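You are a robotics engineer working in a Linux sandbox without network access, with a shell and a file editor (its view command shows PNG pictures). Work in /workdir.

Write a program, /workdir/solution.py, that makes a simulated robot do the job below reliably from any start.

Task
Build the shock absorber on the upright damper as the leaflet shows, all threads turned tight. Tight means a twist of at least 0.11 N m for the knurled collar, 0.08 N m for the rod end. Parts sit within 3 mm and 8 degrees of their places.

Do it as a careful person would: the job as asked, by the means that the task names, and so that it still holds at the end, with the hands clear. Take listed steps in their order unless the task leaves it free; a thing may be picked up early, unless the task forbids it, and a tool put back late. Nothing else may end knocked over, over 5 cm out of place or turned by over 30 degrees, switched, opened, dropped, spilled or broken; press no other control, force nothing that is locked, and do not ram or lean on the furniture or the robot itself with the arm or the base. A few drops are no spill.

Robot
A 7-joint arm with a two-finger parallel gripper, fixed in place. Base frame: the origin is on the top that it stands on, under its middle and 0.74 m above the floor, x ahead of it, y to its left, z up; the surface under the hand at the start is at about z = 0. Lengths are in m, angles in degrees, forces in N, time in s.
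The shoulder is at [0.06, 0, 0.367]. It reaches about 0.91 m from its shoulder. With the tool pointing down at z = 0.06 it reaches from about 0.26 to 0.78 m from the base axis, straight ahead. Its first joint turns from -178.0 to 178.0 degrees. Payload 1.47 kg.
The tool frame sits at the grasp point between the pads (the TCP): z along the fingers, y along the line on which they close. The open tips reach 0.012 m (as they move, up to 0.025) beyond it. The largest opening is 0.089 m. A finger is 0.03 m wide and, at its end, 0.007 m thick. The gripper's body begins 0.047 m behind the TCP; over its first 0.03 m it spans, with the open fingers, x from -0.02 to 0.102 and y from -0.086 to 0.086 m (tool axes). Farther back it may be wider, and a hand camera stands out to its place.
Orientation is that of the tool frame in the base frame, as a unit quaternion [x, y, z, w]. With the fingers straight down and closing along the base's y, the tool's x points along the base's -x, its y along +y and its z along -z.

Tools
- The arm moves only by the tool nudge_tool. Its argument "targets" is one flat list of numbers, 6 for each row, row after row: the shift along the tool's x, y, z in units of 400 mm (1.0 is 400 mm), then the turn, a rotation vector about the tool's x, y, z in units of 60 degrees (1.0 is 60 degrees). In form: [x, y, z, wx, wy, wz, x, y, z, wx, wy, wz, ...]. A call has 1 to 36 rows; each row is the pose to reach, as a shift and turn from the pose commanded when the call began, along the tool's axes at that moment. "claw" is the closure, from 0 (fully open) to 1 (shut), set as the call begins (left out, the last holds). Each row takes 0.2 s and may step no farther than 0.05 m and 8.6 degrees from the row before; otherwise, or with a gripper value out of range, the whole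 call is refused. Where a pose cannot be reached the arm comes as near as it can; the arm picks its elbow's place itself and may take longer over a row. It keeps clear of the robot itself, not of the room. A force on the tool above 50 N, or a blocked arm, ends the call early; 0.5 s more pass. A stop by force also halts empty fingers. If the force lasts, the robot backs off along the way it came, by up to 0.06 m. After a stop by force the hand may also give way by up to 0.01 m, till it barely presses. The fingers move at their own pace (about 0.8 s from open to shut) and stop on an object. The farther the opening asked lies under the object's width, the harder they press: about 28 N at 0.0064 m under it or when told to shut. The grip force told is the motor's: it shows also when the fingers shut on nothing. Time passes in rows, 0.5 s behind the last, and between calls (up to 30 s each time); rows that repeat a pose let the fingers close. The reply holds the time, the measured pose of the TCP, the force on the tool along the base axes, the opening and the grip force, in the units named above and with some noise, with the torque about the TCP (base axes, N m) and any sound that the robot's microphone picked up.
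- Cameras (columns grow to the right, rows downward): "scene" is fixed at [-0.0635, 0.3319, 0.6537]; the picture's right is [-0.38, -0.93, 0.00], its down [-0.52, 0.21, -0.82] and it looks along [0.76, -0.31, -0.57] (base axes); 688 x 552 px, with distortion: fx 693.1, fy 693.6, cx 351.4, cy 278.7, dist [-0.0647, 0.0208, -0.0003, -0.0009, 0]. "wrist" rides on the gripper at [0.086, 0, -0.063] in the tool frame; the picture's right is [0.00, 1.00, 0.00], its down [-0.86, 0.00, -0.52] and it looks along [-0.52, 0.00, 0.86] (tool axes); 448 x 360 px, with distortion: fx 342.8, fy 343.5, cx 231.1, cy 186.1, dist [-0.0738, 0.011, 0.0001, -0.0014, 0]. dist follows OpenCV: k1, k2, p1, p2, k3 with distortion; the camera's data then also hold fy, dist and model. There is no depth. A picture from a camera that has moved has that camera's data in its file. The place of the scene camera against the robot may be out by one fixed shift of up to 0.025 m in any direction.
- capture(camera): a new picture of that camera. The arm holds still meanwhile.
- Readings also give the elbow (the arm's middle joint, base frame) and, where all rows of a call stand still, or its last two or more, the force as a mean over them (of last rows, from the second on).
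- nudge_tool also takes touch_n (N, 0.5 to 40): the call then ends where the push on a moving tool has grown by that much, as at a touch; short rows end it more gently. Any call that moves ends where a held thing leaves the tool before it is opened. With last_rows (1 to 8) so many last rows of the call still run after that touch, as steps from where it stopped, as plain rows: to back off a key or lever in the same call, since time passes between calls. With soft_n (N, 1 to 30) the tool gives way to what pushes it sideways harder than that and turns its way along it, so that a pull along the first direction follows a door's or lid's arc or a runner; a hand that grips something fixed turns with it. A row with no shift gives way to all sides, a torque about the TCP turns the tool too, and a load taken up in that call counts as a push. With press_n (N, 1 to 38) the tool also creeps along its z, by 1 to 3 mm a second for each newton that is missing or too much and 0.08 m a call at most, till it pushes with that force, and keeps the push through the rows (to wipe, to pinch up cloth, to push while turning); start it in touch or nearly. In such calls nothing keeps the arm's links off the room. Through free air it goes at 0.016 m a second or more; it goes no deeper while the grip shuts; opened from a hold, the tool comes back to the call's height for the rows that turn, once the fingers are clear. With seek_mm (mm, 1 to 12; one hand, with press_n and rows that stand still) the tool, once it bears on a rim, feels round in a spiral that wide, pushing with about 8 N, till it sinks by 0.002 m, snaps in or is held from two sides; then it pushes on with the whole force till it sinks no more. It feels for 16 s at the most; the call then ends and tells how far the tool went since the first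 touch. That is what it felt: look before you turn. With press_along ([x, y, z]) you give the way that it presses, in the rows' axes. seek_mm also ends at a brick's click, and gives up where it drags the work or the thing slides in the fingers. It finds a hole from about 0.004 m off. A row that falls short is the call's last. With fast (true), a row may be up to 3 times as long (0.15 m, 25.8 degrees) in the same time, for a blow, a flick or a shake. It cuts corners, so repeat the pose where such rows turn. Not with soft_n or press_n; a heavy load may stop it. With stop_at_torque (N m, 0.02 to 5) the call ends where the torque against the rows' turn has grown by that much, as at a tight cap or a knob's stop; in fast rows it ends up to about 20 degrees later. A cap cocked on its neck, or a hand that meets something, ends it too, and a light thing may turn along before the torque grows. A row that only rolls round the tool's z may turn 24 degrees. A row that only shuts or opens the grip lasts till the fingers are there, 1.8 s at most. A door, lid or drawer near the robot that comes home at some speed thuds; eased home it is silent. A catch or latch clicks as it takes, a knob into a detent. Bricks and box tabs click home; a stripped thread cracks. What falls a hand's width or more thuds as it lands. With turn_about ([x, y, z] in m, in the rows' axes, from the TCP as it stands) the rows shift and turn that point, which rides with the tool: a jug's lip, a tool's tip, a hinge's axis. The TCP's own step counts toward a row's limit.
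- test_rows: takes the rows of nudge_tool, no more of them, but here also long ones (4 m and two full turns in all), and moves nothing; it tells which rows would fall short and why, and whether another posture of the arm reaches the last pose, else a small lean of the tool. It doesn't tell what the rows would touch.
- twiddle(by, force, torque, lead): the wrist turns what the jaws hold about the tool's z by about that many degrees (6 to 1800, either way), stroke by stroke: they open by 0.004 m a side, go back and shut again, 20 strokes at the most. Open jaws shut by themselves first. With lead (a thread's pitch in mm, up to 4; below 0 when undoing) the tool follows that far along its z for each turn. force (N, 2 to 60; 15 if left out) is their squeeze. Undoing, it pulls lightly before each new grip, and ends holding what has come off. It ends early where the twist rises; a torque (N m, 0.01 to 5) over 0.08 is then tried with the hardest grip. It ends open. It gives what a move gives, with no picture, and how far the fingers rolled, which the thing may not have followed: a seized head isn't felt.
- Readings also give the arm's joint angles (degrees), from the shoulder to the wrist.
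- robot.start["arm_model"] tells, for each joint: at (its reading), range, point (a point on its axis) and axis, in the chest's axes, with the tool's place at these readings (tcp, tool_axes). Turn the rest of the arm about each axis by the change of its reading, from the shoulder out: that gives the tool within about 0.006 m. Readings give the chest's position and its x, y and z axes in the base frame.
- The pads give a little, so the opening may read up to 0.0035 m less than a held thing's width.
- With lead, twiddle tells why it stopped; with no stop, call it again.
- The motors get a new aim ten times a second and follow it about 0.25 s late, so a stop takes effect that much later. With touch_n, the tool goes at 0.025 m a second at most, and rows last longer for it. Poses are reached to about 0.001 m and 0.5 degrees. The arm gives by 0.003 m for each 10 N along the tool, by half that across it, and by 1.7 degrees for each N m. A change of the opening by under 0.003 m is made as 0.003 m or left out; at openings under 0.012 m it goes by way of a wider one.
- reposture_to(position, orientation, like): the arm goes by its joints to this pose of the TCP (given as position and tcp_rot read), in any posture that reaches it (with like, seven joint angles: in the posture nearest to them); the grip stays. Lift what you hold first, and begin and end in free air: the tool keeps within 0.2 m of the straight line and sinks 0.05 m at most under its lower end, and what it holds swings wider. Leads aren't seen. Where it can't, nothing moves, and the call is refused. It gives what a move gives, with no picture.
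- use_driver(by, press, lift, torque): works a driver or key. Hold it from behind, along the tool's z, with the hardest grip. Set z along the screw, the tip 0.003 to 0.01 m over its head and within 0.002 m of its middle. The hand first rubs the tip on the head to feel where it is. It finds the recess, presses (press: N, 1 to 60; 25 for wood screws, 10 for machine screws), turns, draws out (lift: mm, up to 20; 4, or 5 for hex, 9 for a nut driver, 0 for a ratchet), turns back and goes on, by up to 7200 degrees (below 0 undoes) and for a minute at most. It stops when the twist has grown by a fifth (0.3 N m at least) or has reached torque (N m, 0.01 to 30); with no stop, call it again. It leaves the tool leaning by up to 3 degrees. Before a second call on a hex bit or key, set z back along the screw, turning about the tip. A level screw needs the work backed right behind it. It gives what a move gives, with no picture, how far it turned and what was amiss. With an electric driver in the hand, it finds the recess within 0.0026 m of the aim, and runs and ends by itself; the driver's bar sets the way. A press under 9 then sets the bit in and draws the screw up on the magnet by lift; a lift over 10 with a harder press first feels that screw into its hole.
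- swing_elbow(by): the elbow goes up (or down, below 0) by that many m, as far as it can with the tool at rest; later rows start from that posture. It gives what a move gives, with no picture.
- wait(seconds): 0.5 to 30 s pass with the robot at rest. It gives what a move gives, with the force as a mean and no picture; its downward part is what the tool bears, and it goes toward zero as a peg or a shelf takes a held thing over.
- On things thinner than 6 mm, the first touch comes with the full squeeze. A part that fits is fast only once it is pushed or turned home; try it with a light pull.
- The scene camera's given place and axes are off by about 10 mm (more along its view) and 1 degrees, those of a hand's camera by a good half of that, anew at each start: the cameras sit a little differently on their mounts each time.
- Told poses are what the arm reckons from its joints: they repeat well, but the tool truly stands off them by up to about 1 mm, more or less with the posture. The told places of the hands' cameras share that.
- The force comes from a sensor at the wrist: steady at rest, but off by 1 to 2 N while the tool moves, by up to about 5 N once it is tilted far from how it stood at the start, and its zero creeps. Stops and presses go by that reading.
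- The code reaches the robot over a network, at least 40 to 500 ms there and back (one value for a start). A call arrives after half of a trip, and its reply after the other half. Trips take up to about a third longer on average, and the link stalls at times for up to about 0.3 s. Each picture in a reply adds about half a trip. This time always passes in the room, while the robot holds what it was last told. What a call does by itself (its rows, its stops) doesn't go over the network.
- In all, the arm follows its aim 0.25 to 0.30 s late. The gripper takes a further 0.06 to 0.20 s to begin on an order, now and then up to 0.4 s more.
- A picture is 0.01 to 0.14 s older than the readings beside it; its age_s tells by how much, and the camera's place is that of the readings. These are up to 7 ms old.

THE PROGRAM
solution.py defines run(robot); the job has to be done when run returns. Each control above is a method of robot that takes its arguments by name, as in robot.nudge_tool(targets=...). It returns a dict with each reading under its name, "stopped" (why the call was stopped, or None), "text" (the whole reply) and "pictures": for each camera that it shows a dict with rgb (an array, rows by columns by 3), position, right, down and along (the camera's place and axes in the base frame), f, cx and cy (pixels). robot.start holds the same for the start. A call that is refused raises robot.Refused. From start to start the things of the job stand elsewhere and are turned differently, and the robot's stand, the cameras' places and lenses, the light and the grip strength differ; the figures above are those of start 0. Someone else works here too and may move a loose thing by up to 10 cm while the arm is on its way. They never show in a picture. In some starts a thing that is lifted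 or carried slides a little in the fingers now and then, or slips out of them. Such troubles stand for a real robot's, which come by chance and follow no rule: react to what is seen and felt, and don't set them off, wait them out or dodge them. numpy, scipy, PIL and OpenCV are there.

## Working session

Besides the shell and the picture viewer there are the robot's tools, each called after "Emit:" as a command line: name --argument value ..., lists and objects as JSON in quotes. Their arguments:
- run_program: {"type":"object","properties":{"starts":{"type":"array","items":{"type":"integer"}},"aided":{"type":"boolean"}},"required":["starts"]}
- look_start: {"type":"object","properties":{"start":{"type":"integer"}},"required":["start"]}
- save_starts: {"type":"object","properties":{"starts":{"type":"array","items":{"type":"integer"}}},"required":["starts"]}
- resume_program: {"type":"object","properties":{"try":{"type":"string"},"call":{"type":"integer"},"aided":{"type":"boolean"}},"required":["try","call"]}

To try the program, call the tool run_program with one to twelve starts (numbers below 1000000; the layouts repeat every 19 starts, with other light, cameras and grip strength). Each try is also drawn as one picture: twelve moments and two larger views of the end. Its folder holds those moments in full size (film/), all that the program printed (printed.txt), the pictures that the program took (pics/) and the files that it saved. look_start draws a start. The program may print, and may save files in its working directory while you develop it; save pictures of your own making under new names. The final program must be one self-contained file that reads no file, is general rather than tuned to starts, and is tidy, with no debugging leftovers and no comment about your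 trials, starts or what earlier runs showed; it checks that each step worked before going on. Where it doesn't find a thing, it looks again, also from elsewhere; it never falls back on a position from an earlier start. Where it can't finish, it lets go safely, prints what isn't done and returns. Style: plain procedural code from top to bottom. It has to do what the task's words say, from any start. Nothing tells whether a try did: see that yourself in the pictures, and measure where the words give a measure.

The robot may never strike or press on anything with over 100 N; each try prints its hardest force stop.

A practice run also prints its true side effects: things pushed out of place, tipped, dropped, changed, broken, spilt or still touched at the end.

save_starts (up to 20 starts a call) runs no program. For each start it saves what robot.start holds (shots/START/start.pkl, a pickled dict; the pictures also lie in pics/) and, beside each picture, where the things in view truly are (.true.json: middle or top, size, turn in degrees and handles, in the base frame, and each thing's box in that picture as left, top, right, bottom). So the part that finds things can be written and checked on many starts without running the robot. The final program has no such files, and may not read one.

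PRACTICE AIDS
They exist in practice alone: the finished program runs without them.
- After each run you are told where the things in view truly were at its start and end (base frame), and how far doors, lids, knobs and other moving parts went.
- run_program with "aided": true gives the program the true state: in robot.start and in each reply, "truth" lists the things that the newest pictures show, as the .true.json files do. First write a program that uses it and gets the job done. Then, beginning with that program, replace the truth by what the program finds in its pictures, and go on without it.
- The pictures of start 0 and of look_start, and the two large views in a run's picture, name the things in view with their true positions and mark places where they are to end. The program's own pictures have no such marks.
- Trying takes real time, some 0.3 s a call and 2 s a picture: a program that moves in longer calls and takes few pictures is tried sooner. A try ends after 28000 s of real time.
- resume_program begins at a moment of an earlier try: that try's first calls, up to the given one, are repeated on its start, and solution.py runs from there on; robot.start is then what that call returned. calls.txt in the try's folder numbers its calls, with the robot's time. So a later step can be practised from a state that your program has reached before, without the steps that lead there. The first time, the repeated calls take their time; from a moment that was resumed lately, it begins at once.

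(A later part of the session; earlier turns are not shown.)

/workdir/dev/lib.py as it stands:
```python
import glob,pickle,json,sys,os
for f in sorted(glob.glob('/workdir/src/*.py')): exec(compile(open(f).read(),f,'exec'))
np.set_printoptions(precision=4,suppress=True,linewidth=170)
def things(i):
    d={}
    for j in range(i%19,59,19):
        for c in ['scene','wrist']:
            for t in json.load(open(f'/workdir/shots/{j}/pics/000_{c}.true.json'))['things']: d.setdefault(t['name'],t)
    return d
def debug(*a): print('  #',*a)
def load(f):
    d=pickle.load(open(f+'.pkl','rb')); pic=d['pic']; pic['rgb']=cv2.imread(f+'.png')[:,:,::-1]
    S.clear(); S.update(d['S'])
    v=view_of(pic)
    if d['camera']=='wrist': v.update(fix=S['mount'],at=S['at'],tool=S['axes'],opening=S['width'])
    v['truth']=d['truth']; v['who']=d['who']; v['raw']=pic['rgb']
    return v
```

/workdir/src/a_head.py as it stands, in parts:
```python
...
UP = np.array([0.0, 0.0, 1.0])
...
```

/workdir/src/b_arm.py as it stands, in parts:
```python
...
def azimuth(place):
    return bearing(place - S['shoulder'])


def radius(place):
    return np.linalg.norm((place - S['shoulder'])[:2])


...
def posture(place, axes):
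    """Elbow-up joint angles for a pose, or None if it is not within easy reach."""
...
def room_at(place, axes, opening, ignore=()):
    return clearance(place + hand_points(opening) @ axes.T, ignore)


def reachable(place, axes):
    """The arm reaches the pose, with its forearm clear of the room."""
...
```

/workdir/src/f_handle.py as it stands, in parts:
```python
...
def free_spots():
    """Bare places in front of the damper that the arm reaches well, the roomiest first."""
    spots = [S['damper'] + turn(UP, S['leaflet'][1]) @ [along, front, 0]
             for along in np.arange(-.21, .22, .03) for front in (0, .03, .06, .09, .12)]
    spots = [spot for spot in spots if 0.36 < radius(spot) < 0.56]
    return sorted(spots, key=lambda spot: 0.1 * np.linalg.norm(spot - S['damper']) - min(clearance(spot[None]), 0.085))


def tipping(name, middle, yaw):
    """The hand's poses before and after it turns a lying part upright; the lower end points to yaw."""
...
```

```bash
cd /workdir; for s in 0 1; do grep -E 'depth|tight|TRUE|STOP|SOUND' runs/020_start$s/log.txt | sed -E 's/ j \[[^]]*\]//' | cut -c1-230; grep twist runs/020_start$s/log.txt | tail -8 | tr '\n' ' ';  echo; grep -E "way rod|scan.*rod" runs/020_start$s/log.txt | tail -4 | cut -c1-200; done
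```

```text
c39 PIC 015 wrist look<take<fetch TRUE in hand [ 0.4  0.6 21.3] tilt 0 yaw -11.0
c42 PIC 016 wrist look<put_on TRUE in hand [ 0.   0.9 21.9] tilt 0 yaw -23.0
  # depth knurled collar 0.06243229129739741 seat 0.038
c47 t65 nud 3 jaws<tighten_collar {'claw': 0.438} p [565.1 -18.9 190.2] yl 0.3 0.1 e [-0.1  0.   0.2] F [0.0, -0.1, 0.1] T [0.01, 0.0, 0.01] w 0.0507  
c48 t69 nud 14 travel<tighten_collar  p [562.4  -7.9 175.6] yl 105.4 22.1 e [0.1 0.8 0.1] F [0.3, -0.2, 0.3] T [0.05, 0.05, -0.01] w 0.0507  
c49 t70 nud 3 move<tighten_collar  p [561.9  -8.   75.1] yl 105.2 22.0 e [-0.4  0.7 -0.4] F [0.2, 0.0, 0.0] T [0.01, 0.02, 0.0] w 0.0507  
c50 t72 nud 6 move<tighten_collar {'touch_n': 5} p [562.6  -8.8  55.7] yl 105.2 22.0 e [ 0.3 -0.1  0.2] F [0.1, -0.4, 0.0] T [0.05, 0.02, 0.0] w 0.0507  
c51 t74 nud 3 jaws<screw<tighten_collar {'claw': 0.719} p [562.7  -8.9  55.7] yl 105.2 22.0 e [ 0.4 -0.2  0.2] F [0.2, -0.1, 0.1] T [0.03, 0.02, 0.0] w 0.0336  
c52 t80 nud 27 sweep<screw<tighten_collar {'stop_at_torque': 0.099} p [575.6 -22.1  55.4] yl -14.7 22.1 e [ 0.2 -0.5  0.4] F [0.1, -2.9, 0.0] T [0.14, 0.0, -0.02] w 0.0336  
c53 t81 nud 3 jaws<screw<tighten_collar {'claw': 0.483} p [575.2 -21.9  55.3] yl -14.5 22.0 e [-0.2 -0.3  0.3] F [0.2, -0.9, -0.1] T [0.12, 0.04, -0.04] w 0.0456  
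c54 t84 nud 8 sweep<screw<tighten_collar  p [572.8 -10.7  55.1] yl 45.5 21.9 e [0.2 0.7 0.1] F [0.2, -0.8, -0.2] T [0.11, 0.04, -0.04] w 0.0456  
c55 t86 nud 8 sweep<screw<tighten_collar  p [562.1  -8.3  55.1] yl 105.3 22.3 e [-0.2  0.4  0.1] F [0.2, 0.0, 0.1] T [0.0, 0.02, -0.01] w 0.0456  
c56 t87 nud 3 jaws<screw<tighten_collar {'claw': 0.719} p [562.4  -8.3  55.2] yl 105.3 22.3 e [0.1 0.4 0.2] F [1.4, 0.3, -0.1] T [-0.01, 0.03, 0.01] w 0.0336  
c57 t93 nud 27 sweep<screw<tighten_collar {'stop_at_torque': 0.099} p [576.1 -21.9  54.7] yl -14.6 21.7 e [ 0.7 -0.3  0.2] F [3.6, -2.3, -0.2] T [0.12, 0.0, -0.01] w 0.0336  
c58 t95 nud 3 jaws<screw<tighten_collar {'claw': 0.483} p [575.2 -21.8  54.7] yl -14.6 21.8 e [-0.2 -0.2  0.2] F [0.1, -0.7, 0.0] T [0.1, 0.01, -0.03] w 0.0456  
c59 t97 nud 8 sweep<screw<tighten_collar  p [572.6 -11.   54.3] yl 45.6 22.0 e [-0.   0.4 -0.2] F [0.3, -1.0, -0.4] T [0.12, 0.06, -0.05] w 0.0456  
c60 t99 nud 8 sweep<screw<tighten_collar  p [562.   -8.4  54.6] yl 105.3 21.8 e [-0.3  0.3  0.1] F [0.4, -0.1, -0.3] T [0.0, 0.04, -0.01] w 0.0456  
c61 t101 nud 3 jaws<screw<tighten_collar {'claw': 0.719} p [562.2  -8.2  54.7] yl 105.3 21.8 e [-0.1  0.5  0.2] F [1.1, 0.3, 0.0] T [0.0, 0.02, 0.01] w 0.0336  
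c62 t107 nud 27 sweep<screw<tighten_collar {'stop_at_torque': 0.099} p [576.  -22.1  54.2] yl -14.6 21.9 e [ 0.6 -0.5  0.2] F [3.5, -2.2, -0.3] T [0.15, 0.01, -0.03] w 0.0336  
c63 t108 nud 3 jaws<screw<tighten_collar {'claw': 0.483} p [575.1 -21.7  54.3] yl -14.6 21.9 e [-0.3 -0.1  0.3] F [-0.1, -1.0, -0.2] T [0.15, -0.02, -0.05] w 0.0456  
c64 t110 nud 8 sweep<screw<tighten_collar  p [572.6 -10.8  54.5] yl 45.4 22.1 e [-0.   0.6  0.5] F [0.3, -1.0, 0.0] T [0.14, 0.04, -0.04] w 0.0456  
c65 t113 nud 8 sweep<screw<tighten_collar  p [562.2  -7.7  54.5] yl 105.5 22.1 e [-0.1  1.   0.5] F [0.6, 0.6, 0.0] T [-0.05, 0.07, -0.03] w 0.0456  
c66 t114 nud 3 jaws<screw<tighten_collar {'claw': 0.719} p [562.1  -7.8  54. ] yl 105.6 22.0 e [-0.2  0.9  0. ] F [0.3, 0.4, -0.3] T [-0.02, 0.05, -0.01] w 0.0336  
c67 t120 nud 27 sweep<screw<tighten_collar {'stop_at_torque': 0.099} p [576.3 -22.1  53.6] yl -15.0 21.7 e [ 0.9 -0.5  0.1] F [3.5, -1.4, -0.4] T [0.1, 0.02, -0.01] w 0.0336  
c68 t122 nud 3 jaws<screw<tighten_collar {'claw': 0.483} p [575.2 -21.8  53.5] yl -14.8 21.9 e [-0.2 -0.2  0. ] F [0.3, -0.7, -0.3] T [0.1, 0.05, -0.03] w 0.0456  
c69 t124 nud 8 sweep<screw<tighten_collar  p [572.5 -11.1  53.5] yl 45.4 21.6 e [-0.1  0.3  0. ] F [0.5, -0.9, -0.4] T [0.11, 0.09, -0.05] w 0.0456  
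c70 t126 nud 8 sweep<screw<tighten_collar  p [562.1  -8.9  53.8] yl 105.3 22.2 e [-0.2 -0.2  0.3] F [0.3, -0.1, -0.4] T [0.0, 0.03, -0.01] w 0.0456  
c71 t128 nud 3 jaws<screw<tighten_collar {'claw': 0.719} p [562.2  -8.2  53.9] yl 105.3 22.1 e [-0.1  0.5  0.4] F [0.0, -0.4, 0.3] T [0.0, 0.09, -0.03] w 0.0336  
c72 t134 nud 27 sweep<screw<tighten_collar {'stop_at_torque': 0.099} p [576.1 -22.3  53.3] yl -14.9 22.0 e [ 0.7 -0.7  0.3] F [3.2, -3.2, -0.4] T [0.08, -0.02, -0.02] w 0.0336  
c73 t135 nud 3 jaws<screw<tighten_collar {'claw': 0.483} p [575.3 -21.7  53.5] yl -14.6 22.0 e [-0.1 -0.1  0.5] F [-0.1, -1.0, -0.3] T [0.15, 0.0, -0.05] w 0.0456  
c74 t137 nud 8 sweep<screw<tighten_collar  p [572.2 -11.   53.2] yl 45.5 22.2 e [-0.4  0.4  0.2] F [0.3, -1.2, -0.3] T [0.15, 0.06, -0.06] w 0.0456  
c75 t139 nud 8 sweep<screw<tighten_collar  p [562.1  -8.4  52.8] yl 105.5 22.1 e [-0.2  0.3 -0.2] F [0.3, -0.5, -0.5] T [0.03, 0.02, 0.01] w 0.0456  
c76 t142 nud 3 jaws<screw<tighten_collar {'claw': 0.719} p [562.3  -8.6  52.9] yl 105.5 22.1 e [-0.   0.1 -0.1] F [0.5, -0.2, -0.2] T [0.0, 0.03, 0.0] w 0.0336  
c77 t148 nud 27 sweep<screw<tighten_collar {'stop_at_torque': 0.099} p [575.8 -22.2  52.2] yl -14.9 21.9 e [ 0.4 -0.6 -0.3] F [2.6, -3.1, -0.2] T [0.15, 0.02, -0.01] w 0.0336  
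c78 t149 nud 3 jaws<screw<tighten_collar {'claw': 0.483} p [575.3 -21.8  52.4] yl -14.6 21.9 e [-0.1 -0.2 -0.1] F [-0.2, -1.1, -0.4] T [0.17, 0.0, -0.05] w 0.0465  
c79 t151 nud 8 sweep<screw<tighten_collar  p [572.  -10.9  52.6] yl 45.5 22.2 e [-0.6  0.5  0.1] F [-0.4, -0.5, -0.6] T [0.05, -0.02, 0.02] w 0.0465  
c80 t154 nud 8 sweep<screw<tighten_collar  p [562.2  -8.5  52.9] yl 105.4 22.0 e [-0.1  0.2  0.4] F [0.1, -0.7, -0.2] T [0.04, 0.03, 0.01] w 0.0465  
c81 t155 nud 3 jaws<screw<tighten_collar {'claw': 0.719} p [562.2  -7.9  52.9] yl 105.5 22.1 e [-0.1  0.8  0.4] F [0.1, -0.2, -0.1] T [0.02, 0.02, 0.01] w 0.0336  
c82 t161 nud 27 sweep<screw<tighten_collar {'stop_at_torque': 0.099} p [576.4 -22.1  52.2] yl -14.5 21.9 e [ 1.  -0.5  0.2] F [2.6, -1.1, -0.1] T [0.09, -0.07, -0.01] w 0.0336  
c83 t163 nud 3 jaws<screw<tighten_collar {'claw': 0.483} p [575.4 -21.8  52.3] yl -14.6 21.9 e [-0.  -0.2  0.3] F [0.1, -0.8, -0.3] T [0.11, 0.01, -0.04] w 0.0465  
c84 t165 nud 8 sweep<screw<tighten_collar  p [572.7 -10.5  51.6] yl 45.5 22.2 e [ 0.1  0.9 -0.4] F [-0.2, -0.7, -0.2] T [0.08, -0.03, -0.02] w 0.0465  
c85 t167 nud 8 sweep<screw<tighten_collar  p [562.8  -8.3  51.7] yl 105.1 22.3 e [ 0.5  0.4 -0.3] F [0.0, 0.1, -0.1] T [-0.03, -0.01, 0.01] w 0.0465  
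c86 t169 nud 3 jaws<screw<tighten_collar {'claw': 0.719} p [562.7  -8.3  51.8] yl 105.1 22.3 e [ 0.4  0.4 -0.2] F [0.0, 0.1, -0.2] T [-0.04, -0.01, 0.01] w 0.0336  
c87 t175 nud 27 sweep<screw<tighten_collar {'stop_at_torque': 0.099} p [576.  -22.1  51.1] yl -14.6 22.1 e [ 0.6 -0.5 -0.4] F [2.0, -3.5, -0.4] T [0.08, 0.01, 0.02] w 0.0336  
c88 t176 nud 3 jaws<screw<tighten_collar {'claw': 0.483} p [575.3 -21.6  51.9] yl -14.6 21.9 e [-0.1  0.   0.4] F [-0.3, -0.9, -0.3] T [0.12, -0.02, -0.04] w 0.0465  
c89 t178 nud 8 sweep<screw<tighten_collar  p [572.6 -10.6  51.8] yl 45.4 22.0 e [-0.   0.8  0.3] F [-0.3, -1.1, 0.1] T [0.16, -0.06, -0.02] w 0.0465  
c90 t181 nud 8 sweep<screw<tighten_collar  p [562.1  -8.2  51.5] yl 105.5 22.2 e [-0.2  0.5  0. ] F [-0.1, -0.1, -0.4] T [-0.01, -0.02, 0.02] w 0.0465  
c91 t183 nud 3 jaws<screw<tighten_collar {'claw': 0.719} p [562.2  -8.1  51.4] yl 105.4 22.2 e [-0.1  0.6 -0.1] F [-0.2, 0.1, 0.0] T [-0.03, -0.02, 0.01] w 0.0336  
c92 t189 nud 27 sweep<screw<tighten_collar {'stop_at_torque': 0.099} p [576.  -22.   51.4] yl -14.8 21.7 e [ 0.6 -0.4  0.4] F [2.7, -3.7, -0.2] T [0.09, -0.02, 0.0] w 0.0336  
c93 t190 nud 3 jaws<screw<tighten_collar {'claw': 0.483} p [575.6 -21.4  50.9] yl -14.9 22.2 e [ 0.2  0.2 -0.1] F [0.0, -0.6, -0.1] T [0.1, -0.01, -0.03] w 0.0465  
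c94 t192 nud 8 sweep<screw<tighten_collar  p [572.6 -11.5  51.3] yl 45.4 22.2 e [-0.  -0.1  0.3] F [-0.2, -0.9, -0.3] T [0.12, -0.02, -0.02] w 0.0465  
c95 t195 nud 8 sweep<screw<tighten_collar  p [561.9  -7.6  51. ] yl 105.5 22.2 e [-0.4  1.1  0. ] F [-0.2, -0.1, -0.3] T [-0.02, -0.04, 0.02] w 0.0465  
c96 t196 nud 3 jaws<screw<tighten_collar {'claw': 0.719} p [562.1  -7.6  51.1] yl 105.4 22.2 e [-0.2  1.1  0.1] F [0.1, 0.0, -0.1] T [-0.01, -0.03, 0.01] w 0.0336  
c97 t202 nud 27 sweep<screw<tighten_collar {'stop_at_torque': 0.099} p [576.7 -22.3  50.3] yl -14.9 21.6 e [ 1.3 -0.7 -0.2] F [2.6, -1.5, -0.3] T [0.1, -0.05, 0.0] w 0.0336  
c98 t204 nud 3 jaws<screw<tighten_collar {'claw': 0.483} p [575.7 -21.7  50.6] yl -14.9 21.6 e [ 0.3 -0.1  0.1] F [-0.2, -0.7, -0.4] T [0.1, -0.02, -0.03] w 0.0465  
c99 t206 nud 8 sweep<screw<tighten_collar  p [572.8 -10.8  50.6] yl 45.6 21.9 e [0.2 0.6 0.1] F [0.1, -0.6, -0.7] T [0.05, 0.02, -0.01] w 0.0465  
c100 t208 nud 8 sweep<screw<tighten_collar  p [561.7  -8.5  50.7] yl 105.7 22.1 e [-0.6  0.2  0.2] F [-0.1, 0.2, -0.5] T [-0.05, -0.03, 0.01] w 0.0465  
c101 t210 nud 3 jaws<screw<tighten_collar {'claw': 0.719} p [562.1  -8.4  50.7] yl 105.7 22.1 e [-0.2  0.3  0.2] F [0.2, 0.2, -0.1] T [-0.05, 0.0, -0.01] w 0.0336  
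c102 t216 nud 27 sweep<screw<tighten_collar {'stop_at_torque': 0.099} p [575.6 -22.   50.2] yl -14.6 21.8 e [ 0.2 -0.4  0.2] F [1.8, -3.5, -0.4] T [0.09, -0.02, 0.01] w 0.0336  
c103 t218 nud 3 jaws<screw<tighten_collar {'claw': 0.483} p [575.3 -21.5  50. ] yl -14.7 21.8 e [-0.1  0.1  0. ] F [-0.3, -0.7, -0.2] T [0.11, -0.03, -0.02] w 0.0465  
c104 t220 nud 8 sweep<screw<tighten_collar  p [573.  -11.4  49.8] yl 45.6 22.0 e [ 0.4 -0.  -0.2] F [-0.4, -0.8, -0.3] T [0.11, -0.04, -0.01] w 0.0465  
c105 t222 nud 8 sweep<screw<tighten_collar  p [562.3  -8.4  49.8] yl 105.5 22.1 e [-0.   0.3 -0.2] F [0.0, 0.0, -0.2] T [-0.01, -0.01, 0.02] w 0.0465  
c106 t224 nud 3 jaws<screw<tighten_collar {'claw': 0.719} p [562.2  -8.2  49.8] yl 105.5 22.1 e [-0.1  0.5 -0.2] F [-0.1, 0.1, -0.2] T [-0.03, -0.04, 0.02] w 0.0336  
c107 t230 nud 27 sweep<screw<tighten_collar {'stop_at_torque': 0.099} p [576.6 -19.3  49.5] yl -0.7 21.7 e [1.2 2.3 0. ] F [-0.3, -1.2, -0.3] T [0.1, 0.0, -0.05] w 0.0333 STOP stopped in row 25: the torque grew by the amount asked
c108 t231 nud 1 sweep<screw<tighten_collar  p [576.6 -19.6  49.5] yl -2.0 21.9 e [ 0.8 -0.2 -0. ] F [2.3, -2.5, -0.5] T [0.07, -0.12, 0.14] w 0.0333  
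c109 t232 nud 1 sweep<screw<tighten_collar  p [576.4 -20.2  49.6] yl -3.8 21.7 e [ 0.6 -0.4  0.1] F [2.2, -2.2, -0.5] T [0.12, -0.02, 0.16] w 0.0333  
c110 t232 nud 1 sweep<screw<tighten_collar  p [576.4 -20.6  49.6] yl -6.0 22.0 e [ 0.7 -0.4  0.1] F [2.8, -2.0, -0.3] T [0.08, -0.12, 0.15] w 0.0333  
c111 t233 nud 1 sweep<screw<tighten_collar  p [576.3 -20.9  49.6] yl -7.8 21.7 e [ 0.6 -0.4  0.1] F [2.4, -2.1, -0.3] T [0.1, -0.03, 0.16] w 0.0333  
c112 t234 nud 1 sweep<screw<tighten_collar  p [576.2 -21.3  49.6] yl -10.0 21.6 e [ 0.6 -0.4  0.1] F [2.9, -2.2, -0.4] T [0.11, -0.03, 0.18] w 0.0333  
c113 t235 nud 1 sweep<screw<tighten_collar  p [575.7 -21.4  49.4] yl -11.8 22.0 e [ 0.2 -0.1 -0.1] F [0.0, -1.6, 0.1] T [0.09, -0.04, 0.32] w 0.0336  
c114 t236 nud 3 jaws<screw<tighten_collar {'claw': 0.483} p [575.8 -21.5  49.4] yl -12.3 22.0 e [ 0.3 -0.2 -0.1] F [-0.4, -0.8, -0.2] T [0.12, -0.05, -0.05] w 0.0465  
  # tight knurled collar 0.36267236281659243 1438.0701192270199 -13.070119227019863
c115 t238 nud 4 move<rise<tighten_collar  p [575.6 -21.6 189.8] yl -12.3 21.9 e [ 0.1 -0.3  0.3] F [-0.4, -0.9, -0.3] T [0.13, -0.04, -0.04] w 0.0465  
c116 PIC 018 wrist look<tighten_collar 
c124 PIC 020 wrist look<take<fetch TRUE in hand [-1.6  0.  25.8] tilt 0 yaw 87.0
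c127 PIC 021 wrist look<put_on TRUE in hand [-0.9  1.  25.6] tilt 0 yaw 7.0
  # depth short spring 0.05174280280755733 seat 0.041
c143 PIC 024 wrist look<take<fetch TRUE in hand [ 1.3  0.7 21.1] tilt 0 yaw -142.0
c147 PIC 025 wrist look<put_on TRUE in hand [ 1.1  0.7 21.1] tilt 0 yaw -152.0
  # depth spring divider 0.06217501486574199 seat 0.06
c161 PIC 028 wrist look<take<fetch TRUE in hand [ 1.1  0.9 21.2] tilt 0 yaw 68.0
c166 PIC 029 wrist look<put_on TRUE in hand [ 1.6  1.1 21.2] tilt 0 yaw 59.0
  # depth bump stop 0.0825863393656032 seat 0.083
c179 PIC 032 wrist look<take<fetch TRUE in hand [ 0.3  0.9 30.8] tilt 0 yaw 160.0
c182 PIC 033 wrist look<put_on TRUE in hand [ 0.2  1.3 31. ] tilt 0 yaw 147.0
c184 t332 nud 20 move<put_on {'touch_n': 3} p [565.2 -19.2 120.6] yl 0.1 -0.3 e [ 0.4 -0.3  0.7] F [-0.3, 0.6, -0.6] T [-0.09, -0.04, 0.01] w 0.026 STOP stopped in row 20: the force on the tool changed by as much as was asked; the
  # depth long spring 0.06574560005917923 seat 0.066
c195 PIC 036 wrist look<take<fetch TRUE in hand [ 0.2  1.  21.9] tilt 0 yaw 105.0
c198 PIC 037 wrist look<put_on TRUE in hand [ 0.5  0.5 21.6] tilt 0 yaw 99.0
c199 t350 nud 9 move<put_on {'touch_n': 3} p [564.7 -18.9 156. ] yl 0.7 0.2 e [-0.1  0.  19.1] F [-0.3, 0.5, -0.6] T [-0.08, -0.05, 0.01] w 0.0297 STOP stopped in row 6: the force on the tool changed by as much as was asked; the c
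  # depth spring cup 0.12807427781489758 seat 0.11
  # twist -0.031 turned 1320 yaw -15   # twist -0.084 turned 1426 yaw -1   # twist 0.093 turned 1428 yaw -3   # twist 0.118 turned 1430 yaw -5   # twist 0.112 turned 1432 yaw -7   # twist 0.121 turned 1434 yaw -9   # twist 0.143 turned 1436 yaw -11   # twist 0.283 turned 1438 yaw -13 
  # way rod end None
  # scan {'rod end': ([454.7, 35.7, 6.3], np.float64(-0.1), np.float64(0.4), np.float64(1.0))}
  # way rod end None
  # scan {'rod end': ([454.6, 35.7, 6.3], np.float64(-0.1), np.float64(0.4), np.float64(1.0))}
c39 PIC 015 wrist look<take<fetch TRUE in hand [-6.1 -0.8 23.5] tilt 0 yaw -14.0
c43 t68 nud 12 move<set_down<fetch {'touch_n': 2} p [245.4 347.6  29.3] yl 62.1 -10.1 e [0.8 0.2 3.1] F [0.4, 0.0, 0.1] T [0.01, 0.07, 0.02] w 0.034 STOP stopped in row 11: the force on the tool changed by as much as was asked; th
c54 PIC 017 wrist look<take<fetch TRUE in hand [-0.4 -0.3 21.4] tilt 0 yaw -2.0
c57 PIC 018 wrist look<put_on TRUE in hand [-0.6 -0.5 22. ] tilt 0 yaw -18.0
c61 t93 nud 21 move<put_on {'touch_n': 3} p [413.9 386.   99.5] yl 44.9 -0.0 e [ 0.1 -0.3 10.5] F [0.7, -0.3, 0.0] T [0.03, 0.04, 0.01] w 0.034 STOP stopped in row 20: the force on the tool changed by as much as was asked; the com
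  # depth knurled collar 0.07310000000000001 seat 0.038
c65 t98 nud 3 jaws<tighten_collar {'claw': 0.438} p [412.8 385.7 190.1] yl 44.9 -0.0 e [-0.5 -0.1  0.1] F [0.1, 0.2, -0.1] T [-0.03, 0.01, 0.02] w 0.0508  
c66 t101 nud 14 travel<tighten_collar  p [403.3 391.4 175.9] yl 149.3 22.0 e [-0.9  0.2  0.4] F [-0.1, 0.2, 0.1] T [-0.02, -0.01, 0.0] w 0.0508  
c67 t102 nud 3 move<tighten_collar  p [404.2 391.7  75.8] yl 149.1 22.0 e [0.  0.5 0.3] F [0.2, 0.4, -0.4] T [-0.05, 0.0, -0.01] w 0.0508  
c68 t104 nud 6 move<tighten_collar {'touch_n': 5} p [402.9 391.2  55.2] yl 149.3 22.0 e [-1.3 -0.  -0.3] F [0.0, -0.1, 0.0] T [0.02, -0.01, 0.02] w 0.0508  
c69 t106 nud 3 jaws<screw<tighten_collar {'claw': 0.719} p [403.1 391.7  55.4] yl 149.3 22.0 e [-1.1  0.5 -0.1] F [0.8, 1.4, -0.1] T [0.03, -0.01, 0.02] w 0.0328  
c70 t114 nud 27 sweep<screw<tighten_collar {'stop_at_torque': 0.099} p [424.5 391.   55. ] yl 29.3 22.0 e [ 1.9 -0.   0. ] F [6.1, 3.1, -0.3] T [0.03, -0.21, 0.02] w 0.0328  
c71 t116 nud 3 jaws<screw<tighten_collar {'claw': 0.483} p [424.6 391.1  55. ] yl 29.2 21.9 e [2.  0.1 0. ] F [0.2, -0.1, -0.4] T [0.0, 0.05, 0.01] w 0.046  
c72 t118 nud 8 sweep<screw<tighten_collar  p [412.9 397.1  55.5] yl 89.2 22.3 e [-0.5  0.7  0.5] F [-0.2, -0.5, -0.2] T [0.07, -0.03, 0.02] w 0.046  
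c73 t120 nud 8 sweep<screw<tighten_collar  p [403.  391.2  55.3] yl 149.6 22.1 e [-1.2 -0.   0.3] F [0.0, 0.2, -0.1] T [-0.03, -0.02, 0.0] w 0.046  
c74 t122 nud 3 jaws<screw<tighten_collar {'claw': 0.719} p [403.1 391.6  55.4] yl 149.1 22.0 e [-1.1  0.4  0.4] F [0.1, 0.6, -0.2] T [-0.03, -0.02, 0.01] w 0.0328  
c75 t129 nud 27 sweep<screw<tighten_collar {'stop_at_torque': 0.099} p [424.9 391.2  54.9] yl 29.0 21.8 e [2.3 0.2 0.4] F [5.4, 2.4, -0.4] T [0.12, -0.05, 0.02] w 0.0328  
c76 t131 nud 3 jaws<screw<tighten_collar {'claw': 0.483} p [425.  391.2  54.9] yl 29.1 21.9 e [2.4 0.2 0.4] F [0.4, 0.0, -0.3] T [0.0, 0.07, 0.0] w 0.046  
c77 t133 nud 8 sweep<screw<tighten_collar  p [413.  396.9  54.9] yl 89.3 22.1 e [-0.4  0.5  0.4] F [0.1, -0.1, -0.3] T [0.0, 0.01, 0.01] w 0.046  
c78 t135 nud 8 sweep<screw<tighten_collar  p [403.3 390.7  54.5] yl 149.4 21.9 e [-0.9 -0.5  0. ] F [0.3, -0.2, -0.3] T [0.03, 0.02, 0.02] w 0.046  
c79 t137 nud 3 jaws<screw<tighten_collar {'claw': 0.719} p [403.6 391.2  54.8] yl 149.4 21.9 e [-0.6 -0.   0.3] F [0.1, 0.2, -0.1] T [0.0, -0.02, 0.01] w 0.0328  
c80 t146 nud 27 sweep<screw<tighten_collar {'stop_at_torque': 0.099} p [424.3 390.8  54.4] yl 29.0 21.6 e [ 1.7 -0.2  0.4] F [6.8, 2.7, -0.2] T [0.08, 0.03, 0.03] w 0.0328  
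c81 t148 nud 3 jaws<screw<tighten_collar {'claw': 0.483} p [424.4 390.7  54.4] yl 28.9 21.6 e [ 1.8 -0.3  0.4] F [0.4, 0.1, -0.2] T [0.0, 0.05, 0.01] w 0.046  
c82 t150 nud 8 sweep<screw<tighten_collar  p [412.8 396.8  54.2] yl 89.5 22.2 e [-0.6  0.4  0.2] F [0.2, -0.7, -0.2] T [0.1, 0.01, 0.0] w 0.046  
c83 t152 nud 8 sweep<screw<tighten_collar  p [402.9 391.3  54.1] yl 149.5 21.9 e [-1.3  0.1  0.1] F [0.3, 0.1, -0.2] T [-0.01, 0.02, 0.0] w 0.046  
c84 t154 nud 3 jaws<screw<tighten_collar {'claw': 0.719} p [403.1 391.5  54.4] yl 149.4 21.9 e [-1.1  0.3  0.4] F [0.2, 0.2, 0.0] T [-0.02, 0.0, -0.02] w 0.0328  
c85 t161 nud 27 sweep<screw<tighten_collar {'stop_at_torque': 0.099} p [425.1 391.3  54. ] yl 29.1 21.7 e [2.5 0.3 0.5] F [5.1, 3.2, -0.4] T [-0.04, -0.12, 0.03] w 0.0328  
c86 t163 nud 3 jaws<screw<tighten_collar {'claw': 0.483} p [425.1 391.3  54. ] yl 29.0 21.7 e [2.5 0.3 0.5] F [0.3, 0.1, -0.5] T [-0.02, 0.06, 0.01] w 0.046  
c87 t166 nud 8 sweep<screw<tighten_collar  p [412.1 396.8  53.6] yl 89.3 22.1 e [-1.3  0.4  0.1] F [0.1, 0.5, -0.5] T [-0.07, 0.01, 0.02] w 0.046  
c88 t168 nud 8 sweep<screw<tighten_collar  p [402.9 391.2  53.6] yl 149.2 22.1 e [-1.3 -0.   0.1] F [-0.1, 0.1, -0.2] T [-0.01, -0.02, 0.01] w 0.046  
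c89 t169 nud 3 jaws<screw<tighten_collar {'claw': 0.719} p [403.3 391.7  53.9] yl 149.2 22.1 e [-0.9  0.5  0.4] F [0.1, 0.4, 0.0] T [-0.02, -0.02, 0.01] w 0.0328  
c90 t177 nud 27 sweep<screw<tighten_collar {'stop_at_torque': 0.099} p [424.8 390.9  53.5] yl 29.3 22.0 e [ 2.2 -0.1  0.5] F [5.7, 2.2, -0.1] T [0.03, -0.23, 0.03] w 0.0328  
c91 t179 nud 3 jaws<screw<tighten_collar {'claw': 0.483} p [424.9 390.9  53.5] yl 29.2 22.0 e [ 2.3 -0.1  0.5] F [0.1, -0.1, -0.2] T [0.01, 0.01, 0.01] w 0.046  
c92 t181 nud 8 sweep<screw<tighten_collar  p [412.4 396.2  52.9] yl 89.2 22.1 e [-1.  -0.2 -0.1] F [0.0, 0.0, -0.6] T [-0.02, -0.01, 0.02] w 0.046  
c93 t184 nud 8 sweep<screw<tighten_collar  p [403.3 390.8  53. ] yl 149.4 22.1 e [-0.9 -0.4  0. ] F [0.1, 0.3, -0.2] T [-0.03, 0.01, 0.0] w 0.046  
c94 t185 nud 3 jaws<screw<tighten_collar {'claw': 0.719} p [403.6 391.1  53. ] yl 149.2 22.1 e [-0.6 -0.1  0. ] F [0.1, 0.4, -0.1] T [-0.01, -0.01, 0.02] w 0.0328  
c95 t191 nud 27 sweep<screw<tighten_collar {'stop_at_torque': 0.099} p [424.1 390.9  52.8] yl 29.2 21.9 e [ 1.5 -0.1  0.3] F [5.1, 0.9, -0.2] T [0.07, 0.02, 0.06] w 0.0328  
c96 t193 nud 3 jaws<screw<tighten_collar {'claw': 0.483} p [424.1 390.9  52.7] yl 29.3 22.0 e [ 1.5 -0.1  0.2] F [0.1, -0.2, -0.2] T [0.03, 0.02, 0.01] w 0.046  
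c97 t195 nud 8 sweep<screw<tighten_collar  p [412.8 396.1  52.3] yl 89.6 22.1 e [-0.6 -0.3 -0.2] F [0.3, 0.1, -0.3] T [-0.01, 0.03, 0.01] w 0.046  
c98 t198 nud 8 sweep<screw<tighten_collar  p [403.4 391.   52.8] yl 149.6 22.1 e [-0.8 -0.2  0.3] F [0.1, 0.1, -0.3] T [-0.01, -0.01, 0.01] w 0.046  
c99 t199 nud 3 jaws<screw<tighten_collar {'claw': 0.719} p [403.6 391.2  52.9] yl 149.2 22.0 e [-0.6 -0.   0.4] F [-0.1, 0.4, 0.0] T [-0.02, -0.03, -0.01] w 0.0328  
c100 t206 nud 27 sweep<screw<tighten_collar {'stop_at_torque': 0.099} p [424.3 391.1  52.3] yl 29.0 22.0 e [1.7 0.1 0.3] F [4.3, 0.7, -0.3] T [0.16, -0.1, 0.05] w 0.0328  
c101 t208 nud 3 jaws<screw<tighten_collar {'claw': 0.483} p [424.4 391.1  52.3] yl 29.0 22.0 e [1.8 0.1 0.3] F [0.2, 0.0, -0.3] T [-0.02, 0.04, 0.03] w 0.046  
c102 t211 nud 8 sweep<screw<tighten_collar  p [413.  396.7  52.5] yl 89.3 22.2 e [-0.4  0.3  0.5] F [-0.1, -0.5, -0.1] T [0.08, -0.02, 0.02] w 0.046  
c103 t213 nud 8 sweep<screw<tighten_collar  p [403.2 391.1  51.9] yl 149.3 21.9 e [-1.  -0.1 -0.1] F [0.0, 0.1, 0.1] T [0.0, 0.01, 0.02] w 0.046  
c104 t215 nud 3 jaws<screw<tighten_collar {'claw': 0.719} p [403.5 391.2  51.9] yl 149.3 21.9 e [-0.7 -0.  -0.1] F [0.0, 0.0, 0.3] T [0.01, 0.0, 0.03] w 0.0328  
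c105 t222 nud 27 sweep<screw<tighten_collar {'stop_at_torque': 0.099} p [424.2 390.9  51.4] yl 29.2 21.9 e [ 1.6 -0.1 -0.1] F [4.8, 0.7, -0.3] T [0.06, -0.01, 0.06] w 0.0328  
c106 t225 nud 3 jaws<screw<tighten_collar {'claw': 0.483} p [424.3 390.9  51.3] yl 29.3 21.9 e [ 1.7 -0.1 -0.2] F [0.0, -0.1, -0.3] T [0.01, 0.0, 0.01] w 0.046  
c107 t227 nud 8 sweep<screw<tighten_collar  p [412.5 397.   51.4] yl 89.6 22.2 e [-0.9  0.6 -0.1] F [0.2, -0.2, -0.4] T [0.01, 0.01, 0.01] w 0.046  
c108 t229 nud 8 sweep<screw<tighten_collar  p [403.  390.6  51.3] yl 149.2 22.0 e [-1.2 -0.6 -0.2] F [0.0, 0.2, 0.0] T [-0.02, 0.0, 0.0] w 0.046  
c109 t231 nud 3 jaws<screw<tighten_collar {'claw': 0.719} p [403.9 391.4  51.5] yl 149.2 22.1 e [-0.3  0.2  0. ] F [0.1, 0.0, 0.0] T [0.0, -0.02, 0.02] w 0.0328  
c110 t239 nud 27 sweep<screw<tighten_collar {'stop_at_torque': 0.099} p [424.1 390.7  51.1] yl 29.1 22.0 e [ 1.5 -0.3  0.1] F [5.6, 1.8, -0.3] T [0.03, 0.01, 0.05] w 0.0328  
c111 t240 nud 3 jaws<screw<tighten_collar {'claw': 0.483} p [424.2 390.8  51. ] yl 29.3 22.0 e [ 1.6 -0.2  0. ] F [0.1, -0.1, -0.3] T [0.0, 0.02, 0.02] w 0.046  
c112 t243 nud 8 sweep<screw<tighten_collar  p [412.7 397.2  50.9] yl 89.3 22.2 e [-0.7  0.8 -0.1] F [0.0, -0.1, -0.1] T [0.03, -0.01, 0.02] w 0.046  
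c113 t245 nud 8 sweep<screw<tighten_collar  p [403.4 390.7  51.5] yl 149.5 22.2 e [-0.8 -0.5  0.5] F [0.0, 0.1, -0.4] T [-0.02, -0.02, 0.02] w 0.046  
c114 t247 nud 3 jaws<screw<tighten_collar {'claw': 0.719} p [403.6 391.1  51.6] yl 149.5 22.1 e [-0.6 -0.1  0.6] F [0.2, 0.2, -0.2] T [-0.01, -0.03, 0.02] w 0.0328  
c115 t255 nud 27 sweep<screw<tighten_collar {'stop_at_torque': 0.099} p [424.1 390.7  51.2] yl 29.5 22.0 e [ 1.5 -0.3  0.7] F [5.7, 1.0, -0.2] T [0.08, 0.07, 0.05] w 0.0328  
c116 t257 nud 3 jaws<screw<tighten_collar {'claw': 0.483} p [424.2 390.7  51.1] yl 29.5 22.0 e [ 1.6 -0.3  0.6] F [0.2, 0.0, -0.2] T [0.0, 0.02, 0.02] w 0.046  
c117 t259 nud 8 sweep<screw<tighten_collar  p [413.3 396.2  51.1] yl 89.3 22.2 e [-0.1 -0.2  0.6] F [0.0, -0.3, 0.1] T [0.03, -0.03, 0.02] w 0.046  
c118 t262 nud 8 sweep<screw<tighten_collar  p [403.6 390.6  50.4] yl 149.6 22.0 e [-0.6 -0.6 -0.1] F [0.1, 0.1, 0.0] T [0.0, 0.0, 0.01] w 0.046  
c119 t263 nud 3 jaws<screw<tighten_collar {'claw': 0.719} p [403.  391.6  50.4] yl 149.5 22.0 e [-1.2  0.4 -0.1] F [0.0, 0.1, 0.2] T [-0.02, 0.01, 0.02] w 0.0328  
c120 t269 nud 27 sweep<screw<tighten_collar {'stop_at_torque': 0.099} p [424.9 391.   50.1] yl 29.3 21.8 e [ 2.3 -0.   0.1] F [5.9, 2.7, -0.1] T [0.17, -0.07, 0.03] w 0.0328  
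c121 t271 nud 3 jaws<screw<tighten_collar {'claw': 0.483} p [425.  391.   50.1] yl 29.2 21.8 e [ 2.4 -0.   0.1] F [0.1, -0.1, -0.2] T [0.01, 0.01, 0.01] w 0.046  
c122 t274 nud 8 sweep<screw<tighten_collar  p [412.6 397.1  50.5] yl 89.3 22.1 e [-0.8  0.7  0.5] F [-0.2, -0.2, -0.2] T [0.03, -0.03, 0.02] w 0.046  
c123 t276 nud 8 sweep<screw<tighten_collar  p [403.4 391.1  50.3] yl 149.3 21.9 e [-0.8 -0.1  0.3] F [0.0, 0.2, 0.0] T [-0.01, -0.01, 0.0] w 0.046  
c124 t278 nud 3 jaws<screw<tighten_collar {'claw': 0.719} p [403.5 391.3  50.4] yl 149.4 21.9 e [-0.7  0.1  0.4] F [0.3, 0.2, 0.1] T [-0.02, 0.01, 0.01] w 0.0328  
c125 t285 nud 27 sweep<screw<tighten_collar {'stop_at_torque': 0.099} p [422.8 393.7  49.7] yl 45.2 22.0 e [0.2 2.7 0.2] F [1.2, 0.4, 0.0] T [-0.01, 0.02, -0.08] w 0.0328 STOP stopped in row 24: the torque grew by the amount asked
c126 t286 nud 1 sweep<screw<tighten_collar  p [423.  393.4  49.7] yl 43.6 21.9 e [1.9 0.3 0.2] F [4.1, 1.2, -0.2] T [0.01, 0.09, 0.14] w 0.0328  
c127 t286 nud 1 sweep<screw<tighten_collar  p [422.9 393.2  50.1] yl 41.5 21.8 e [1.6 0.4 0.6] F [4.3, 1.4, -0.2] T [0.05, 0.06, 0.14] w 0.0328  
c128 t287 nud 1 sweep<screw<tighten_collar  p [423.1 392.8  50.1] yl 39.8 21.7 e [1.5 0.3 0.6] F [3.7, 1.4, -0.3] T [0.03, 0.08, 0.18] w 0.0328  
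c129 t288 nud 1 sweep<screw<tighten_collar  p [423.4 392.4  49.9] yl 37.7 21.6 e [1.6 0.2 0.4] F [3.3, 1.1, -0.4] T [-0.04, 0.0, 0.18] w 0.0328  
c130 t289 nud 1 sweep<screw<tighten_collar  p [423.6 392.   49.9] yl 35.5 21.6 e [1.6 0.1 0.4] F [3.4, 0.9, -0.3] T [0.03, 0.04, 0.18] w 0.0328  
c131 t290 nud 1 sweep<screw<tighten_collar  p [424.  391.5  50. ] yl 33.5 21.7 e [ 1.8 -0.1  0.5] F [3.4, 1.2, -0.2] T [0.1, -0.06, 0.23] w 0.0328  
c132 t292 nud 3 jaws<screw<tighten_collar {'claw': 0.483} p [422.  391.8  50.3] yl 33.1 21.8 e [-0.2  0.2  0.8] F [0.4, -0.3, -0.2] T [0.04, 0.05, -0.01] w 0.046  
  # tight knurled collar 0.23842443249165357 1436.3340470525313 -11.83404705253136
c133 t293 nud 4 move<rise<tighten_collar  p [421.4 390.1 189.6] yl 33.1 21.8 e [-0.8 -1.5  0.1] F [-0.1, -0.5, -0.5] T [0.04, 0.01, -0.01] w 0.046  
c134 PIC 020 wrist look<tighten_collar 
c142 PIC 022 wrist look<take<fetch TRUE in hand [-0.4 -1.  26.7] tilt 0 yaw 167.0
c145 PIC 023 wrist look<put_on TRUE in hand [-0.1 -0.2 26.7] tilt 1 yaw 152.0
c149 t315 nud 24 move<put_on {'touch_n': 3} p [413.3 385.4 111.2] yl 45.0 -0.3 e [ 0.1 -0.2 22.2] F [0.4, 0.1, -0.4] T [-0.01, 0.05, 0.02] w 0.0256 STOP stopped in row 20: the force on the tool changed by as much as was asked; the
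  # depth short spring 0.07346359152088917 seat 0.041
c161 PIC 026 wrist look<take<fetch TRUE in hand [-1.  -0.1 21. ] tilt 0 yaw -108.0
c165 PIC 027 wrist look<put_on TRUE in hand [ 0.1 -0.7 22.1] tilt 0 yaw -80.0
c167 t339 nud 21 move<put_on {'touch_n': 3} p [414.6 386.1  96.7] yl 45.0 0.1 e [ 0.6 -0.4  7.7] F [0.3, -0.4, 0.3] T [0.01, 0.01, 0.02] w 0.0313 STOP stopped in row 21: the force on the tool changed by as much as was asked; the c
  # depth spring divider 0.07060738358485166 seat 0.06
c179 PIC 030 wrist look<take<fetch TRUE in hand [-0.4 -0.1 20.5] tilt 0 yaw -56.0
c182 PIC 031 wrist look<put_on TRUE in hand [-0.8 -0.3 20.7] tilt 0 yaw -113.0
c184 t361 nud 16 move<put_on {'touch_n': 3} p [414.  385.6 142.4] yl 44.9 -0.1 e [ 0.5 -0.3 32.9] F [1.1, -0.1, -0.2] T [-0.05, 0.02, 0.01] w 0.0141 STOP stopped in row 10: the force on the tool changed by as much as was asked; th
  # depth bump stop 0.11485881245844894 seat 0.083
c196 PIC 034 wrist look<take<fetch TRUE in hand [ 0.4 -0.1 31. ] tilt 0 yaw 157.0
c199 PIC 035 wrist look<put_on TRUE in hand [ 0.2 -0.5 30.7] tilt 0 yaw 155.0
  # depth long spring 0.06594006042327573 seat 0.066
c213 PIC 038 wrist look<take<fetch TRUE in hand [-0.4 -0.6 21.7] tilt 0 yaw -48.0
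c216 PIC 039 wrist look<put_on TRUE in hand [-0.4 -0.  21.7] tilt 0 yaw -68.0
c218 t404 nud 9 move<put_on {'touch_n': 3} p [414.1 385.8 146.2] yl 45.2 0.1 e [ 0.6 -0.2  9.5] F [1.0, 0.3, -0.1] T [-0.04, 0.04, 0.01] w 0.0296 STOP stopped in row 9: the force on the tool changed by as much as was asked; the co
  # depth spring cup 0.11847266998131796 seat 0.11
  # twist 0.022 turned 1320 yaw -16   # twist -0.084 turned 1424 yaw 0   # twist 0.122 turned 1426 yaw -2   # twist 0.124 turned 1428 yaw -4   # twist 0.17 turned 1430 yaw -6   # twist 0.171 turned 1432 yaw -8   # twist 0.17 turned 1434 yaw -10   # twist 0.225 turned 1436 yaw -12 
  # scan {'knurled collar': ([527.4, 556.3, 4.5], np.float64(1.0), np.float64(0.2), np.float64(1.0)), 'rod end': ([473.7, 481.4, 6.3], np.float64(-0.1), np.float64(0.6), np.float64(1.0))}
  # scan {'bump stop': ([417.5, 459.1, 6.5], np.float64(1.0), np.float64(0.1), np.float64(1.0)), 'long spring': ([321.1, 414.7, 24.0], np.float64(1.0), np.float64(0.7), np.float64(0.7)), 'rod end': ([
  # way rod end (np.float64(113.55093724021096), 0, 0.035)
  # scan {'rod end': ([474.9, 483.3, 6.3], np.float64(-0.1), np.float64(0.5), np.float64(1.0))}
```

```bash
cd /workdir
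cat > dev/t2.py <<'E'
exec(open('dev/lib.py').read())
v=load(sorted(glob.glob('runs/020_start1/*.pkl'))[-1][:-4])
name='rod end'
for spot in free_spots()[:3]:
    print(spot,radius(spot))
    for side in (-90,90,-60,60,-120,120):
        yaw=azimuth(spot)+side
        P=tipping(name,spot+.006*UP,yaw)
        print(side,[(round(room_at(*p,0.035,[name]),3),None if (q:=posture(*p)) is None else np.round(q).astype(int).tolist(),bool(reachable(*p))) for p in P])
print(P)
E
python dev/t2.py; grep -E 'repost' runs/012_start0/printed.txt
```

```text
[0.3293 0.4714 0.    ] 0.5429055086680953
-90 [(np.float64(0.072), [79, 59, 0, 88, -53, 68, 146], True), (np.float64(-0.009), [44, 53, 0, 94, 49, 59, 38], True)]
90 [(np.float64(-0.006), [41, 59, 0, 88, 53, 68, -146], True), (np.float64(0.079), [77, 53, 0, 94, -49, 59, -38], True)]
-60 [(np.float64(0.065), None, False), (np.float64(0.005), [46, 67, 0, 65, 29, 81, 33], True)]
60 [(np.float64(-0.008), None, False), (np.float64(0.079), [74, 67, 0, 65, -29, 81, -33], True)]
-120 [(np.float64(0.072), [76, 78, 0, 49, -33, 95, 146], True), (np.float64(-0.011), [47, 44, 0, 113, 80, 41, 35], True)]
120 [(np.float64(0.004), [44, 78, 0, 49, 33, 95, -146], True), (np.float64(0.069), [74, 44, 0, 113, -80, 41, -35], True)]
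[0.3079 0.4504 0.    ] 0.5140973361485806
-90 [(np.float64(0.072), [81, 55, 0, 96, -54, 66, 150], True), (np.float64(-0.015), [44, 50, 0, 101, 50, 56, 34], True)]
90 [(np.float64(-0.011), [41, 55, 0, 96, 54, 66, -150], True), (np.float64(0.079), [78, 50, 0, 101, -50, 56, -34], True)]
-60 [(np.float64(0.065), None, False), (np.float64(-0.006), [47, 61, 0, 77, 30, 76, 30], True)]
60 [(np.float64(-0.009), None, False), (np.float64(0.08), [75, 61, 0, 77, -30, 76, -30], True)]
-120 [(np.float64(0.073), [78, 70, 0, 65, -33, 89, 151], True), (np.float64(-0.009), [47, 41, 0, 119, 83, 40, 31], True)]
120 [(np.float64(-0.007), [45, 70, 0, 65, 33, 89, -151], True), (np.float64(0.069), [75, 41, 0, 119, -83, 40, -31], True)]
[0.2865 0.4294 0.    ] 0.48543356984037483
-90 [(np.float64(0.079), None, False), (np.float64(-0.013), [45, 46, 0, 108, 51, 55, 31], True)]
90 [(np.float64(-0.012), None, False), (np.float64(0.086), [80, 46, 0, 108, -51, 55, -31], True)]
-60 [(np.float64(0.068), None, False), (np.float64(-0.014), [47, 56, 0, 86, 30, 72, 27], True)]
60 [(np.float64(0.004), None, False), (np.float64(0.08), [77, 56, 0, 86, -30, 72, -27], True)]
-120 [(np.float64(0.074), None, False), (np.float64(0.005), [47, 38, 0, 124, 85, 40, 27], True)]
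120 [(np.float64(-0.014), None, False), (np.float64(0.075), [77, 38, 0, 124, -85, 40, -27], True)]
((array([0.3044, 0.4301, 0.0284]), array([[-0.6152, -0.0378, -0.7874],
       [-0.0233,  0.9993, -0.0298],
       [ 0.788 ,  0.    , -0.6157]])), (array([0.2618, 0.4284, 0.0313]), array([[-0.7426, -0.0378,  0.6687],
       [-0.0281,  0.9993,  0.0253],
       [-0.6691,  0.    , -0.7431]])))
repost [   5.   -2.    0.  143.   -0.   40. -162.] -> [0.4546, 0.0362, 0.1997] [-7.4, -1.9, 12.6, 142.4, 1.0, 39.5, -162.4] None 329.6
repost [ 41.  34.  -0. 114. -39.  76. 155.] -> [0.44, 0.146, 0.1283] [41.8, 33.7, -1.2, 113.9, -38.2, 75.3, 154.4] None 348.7
```

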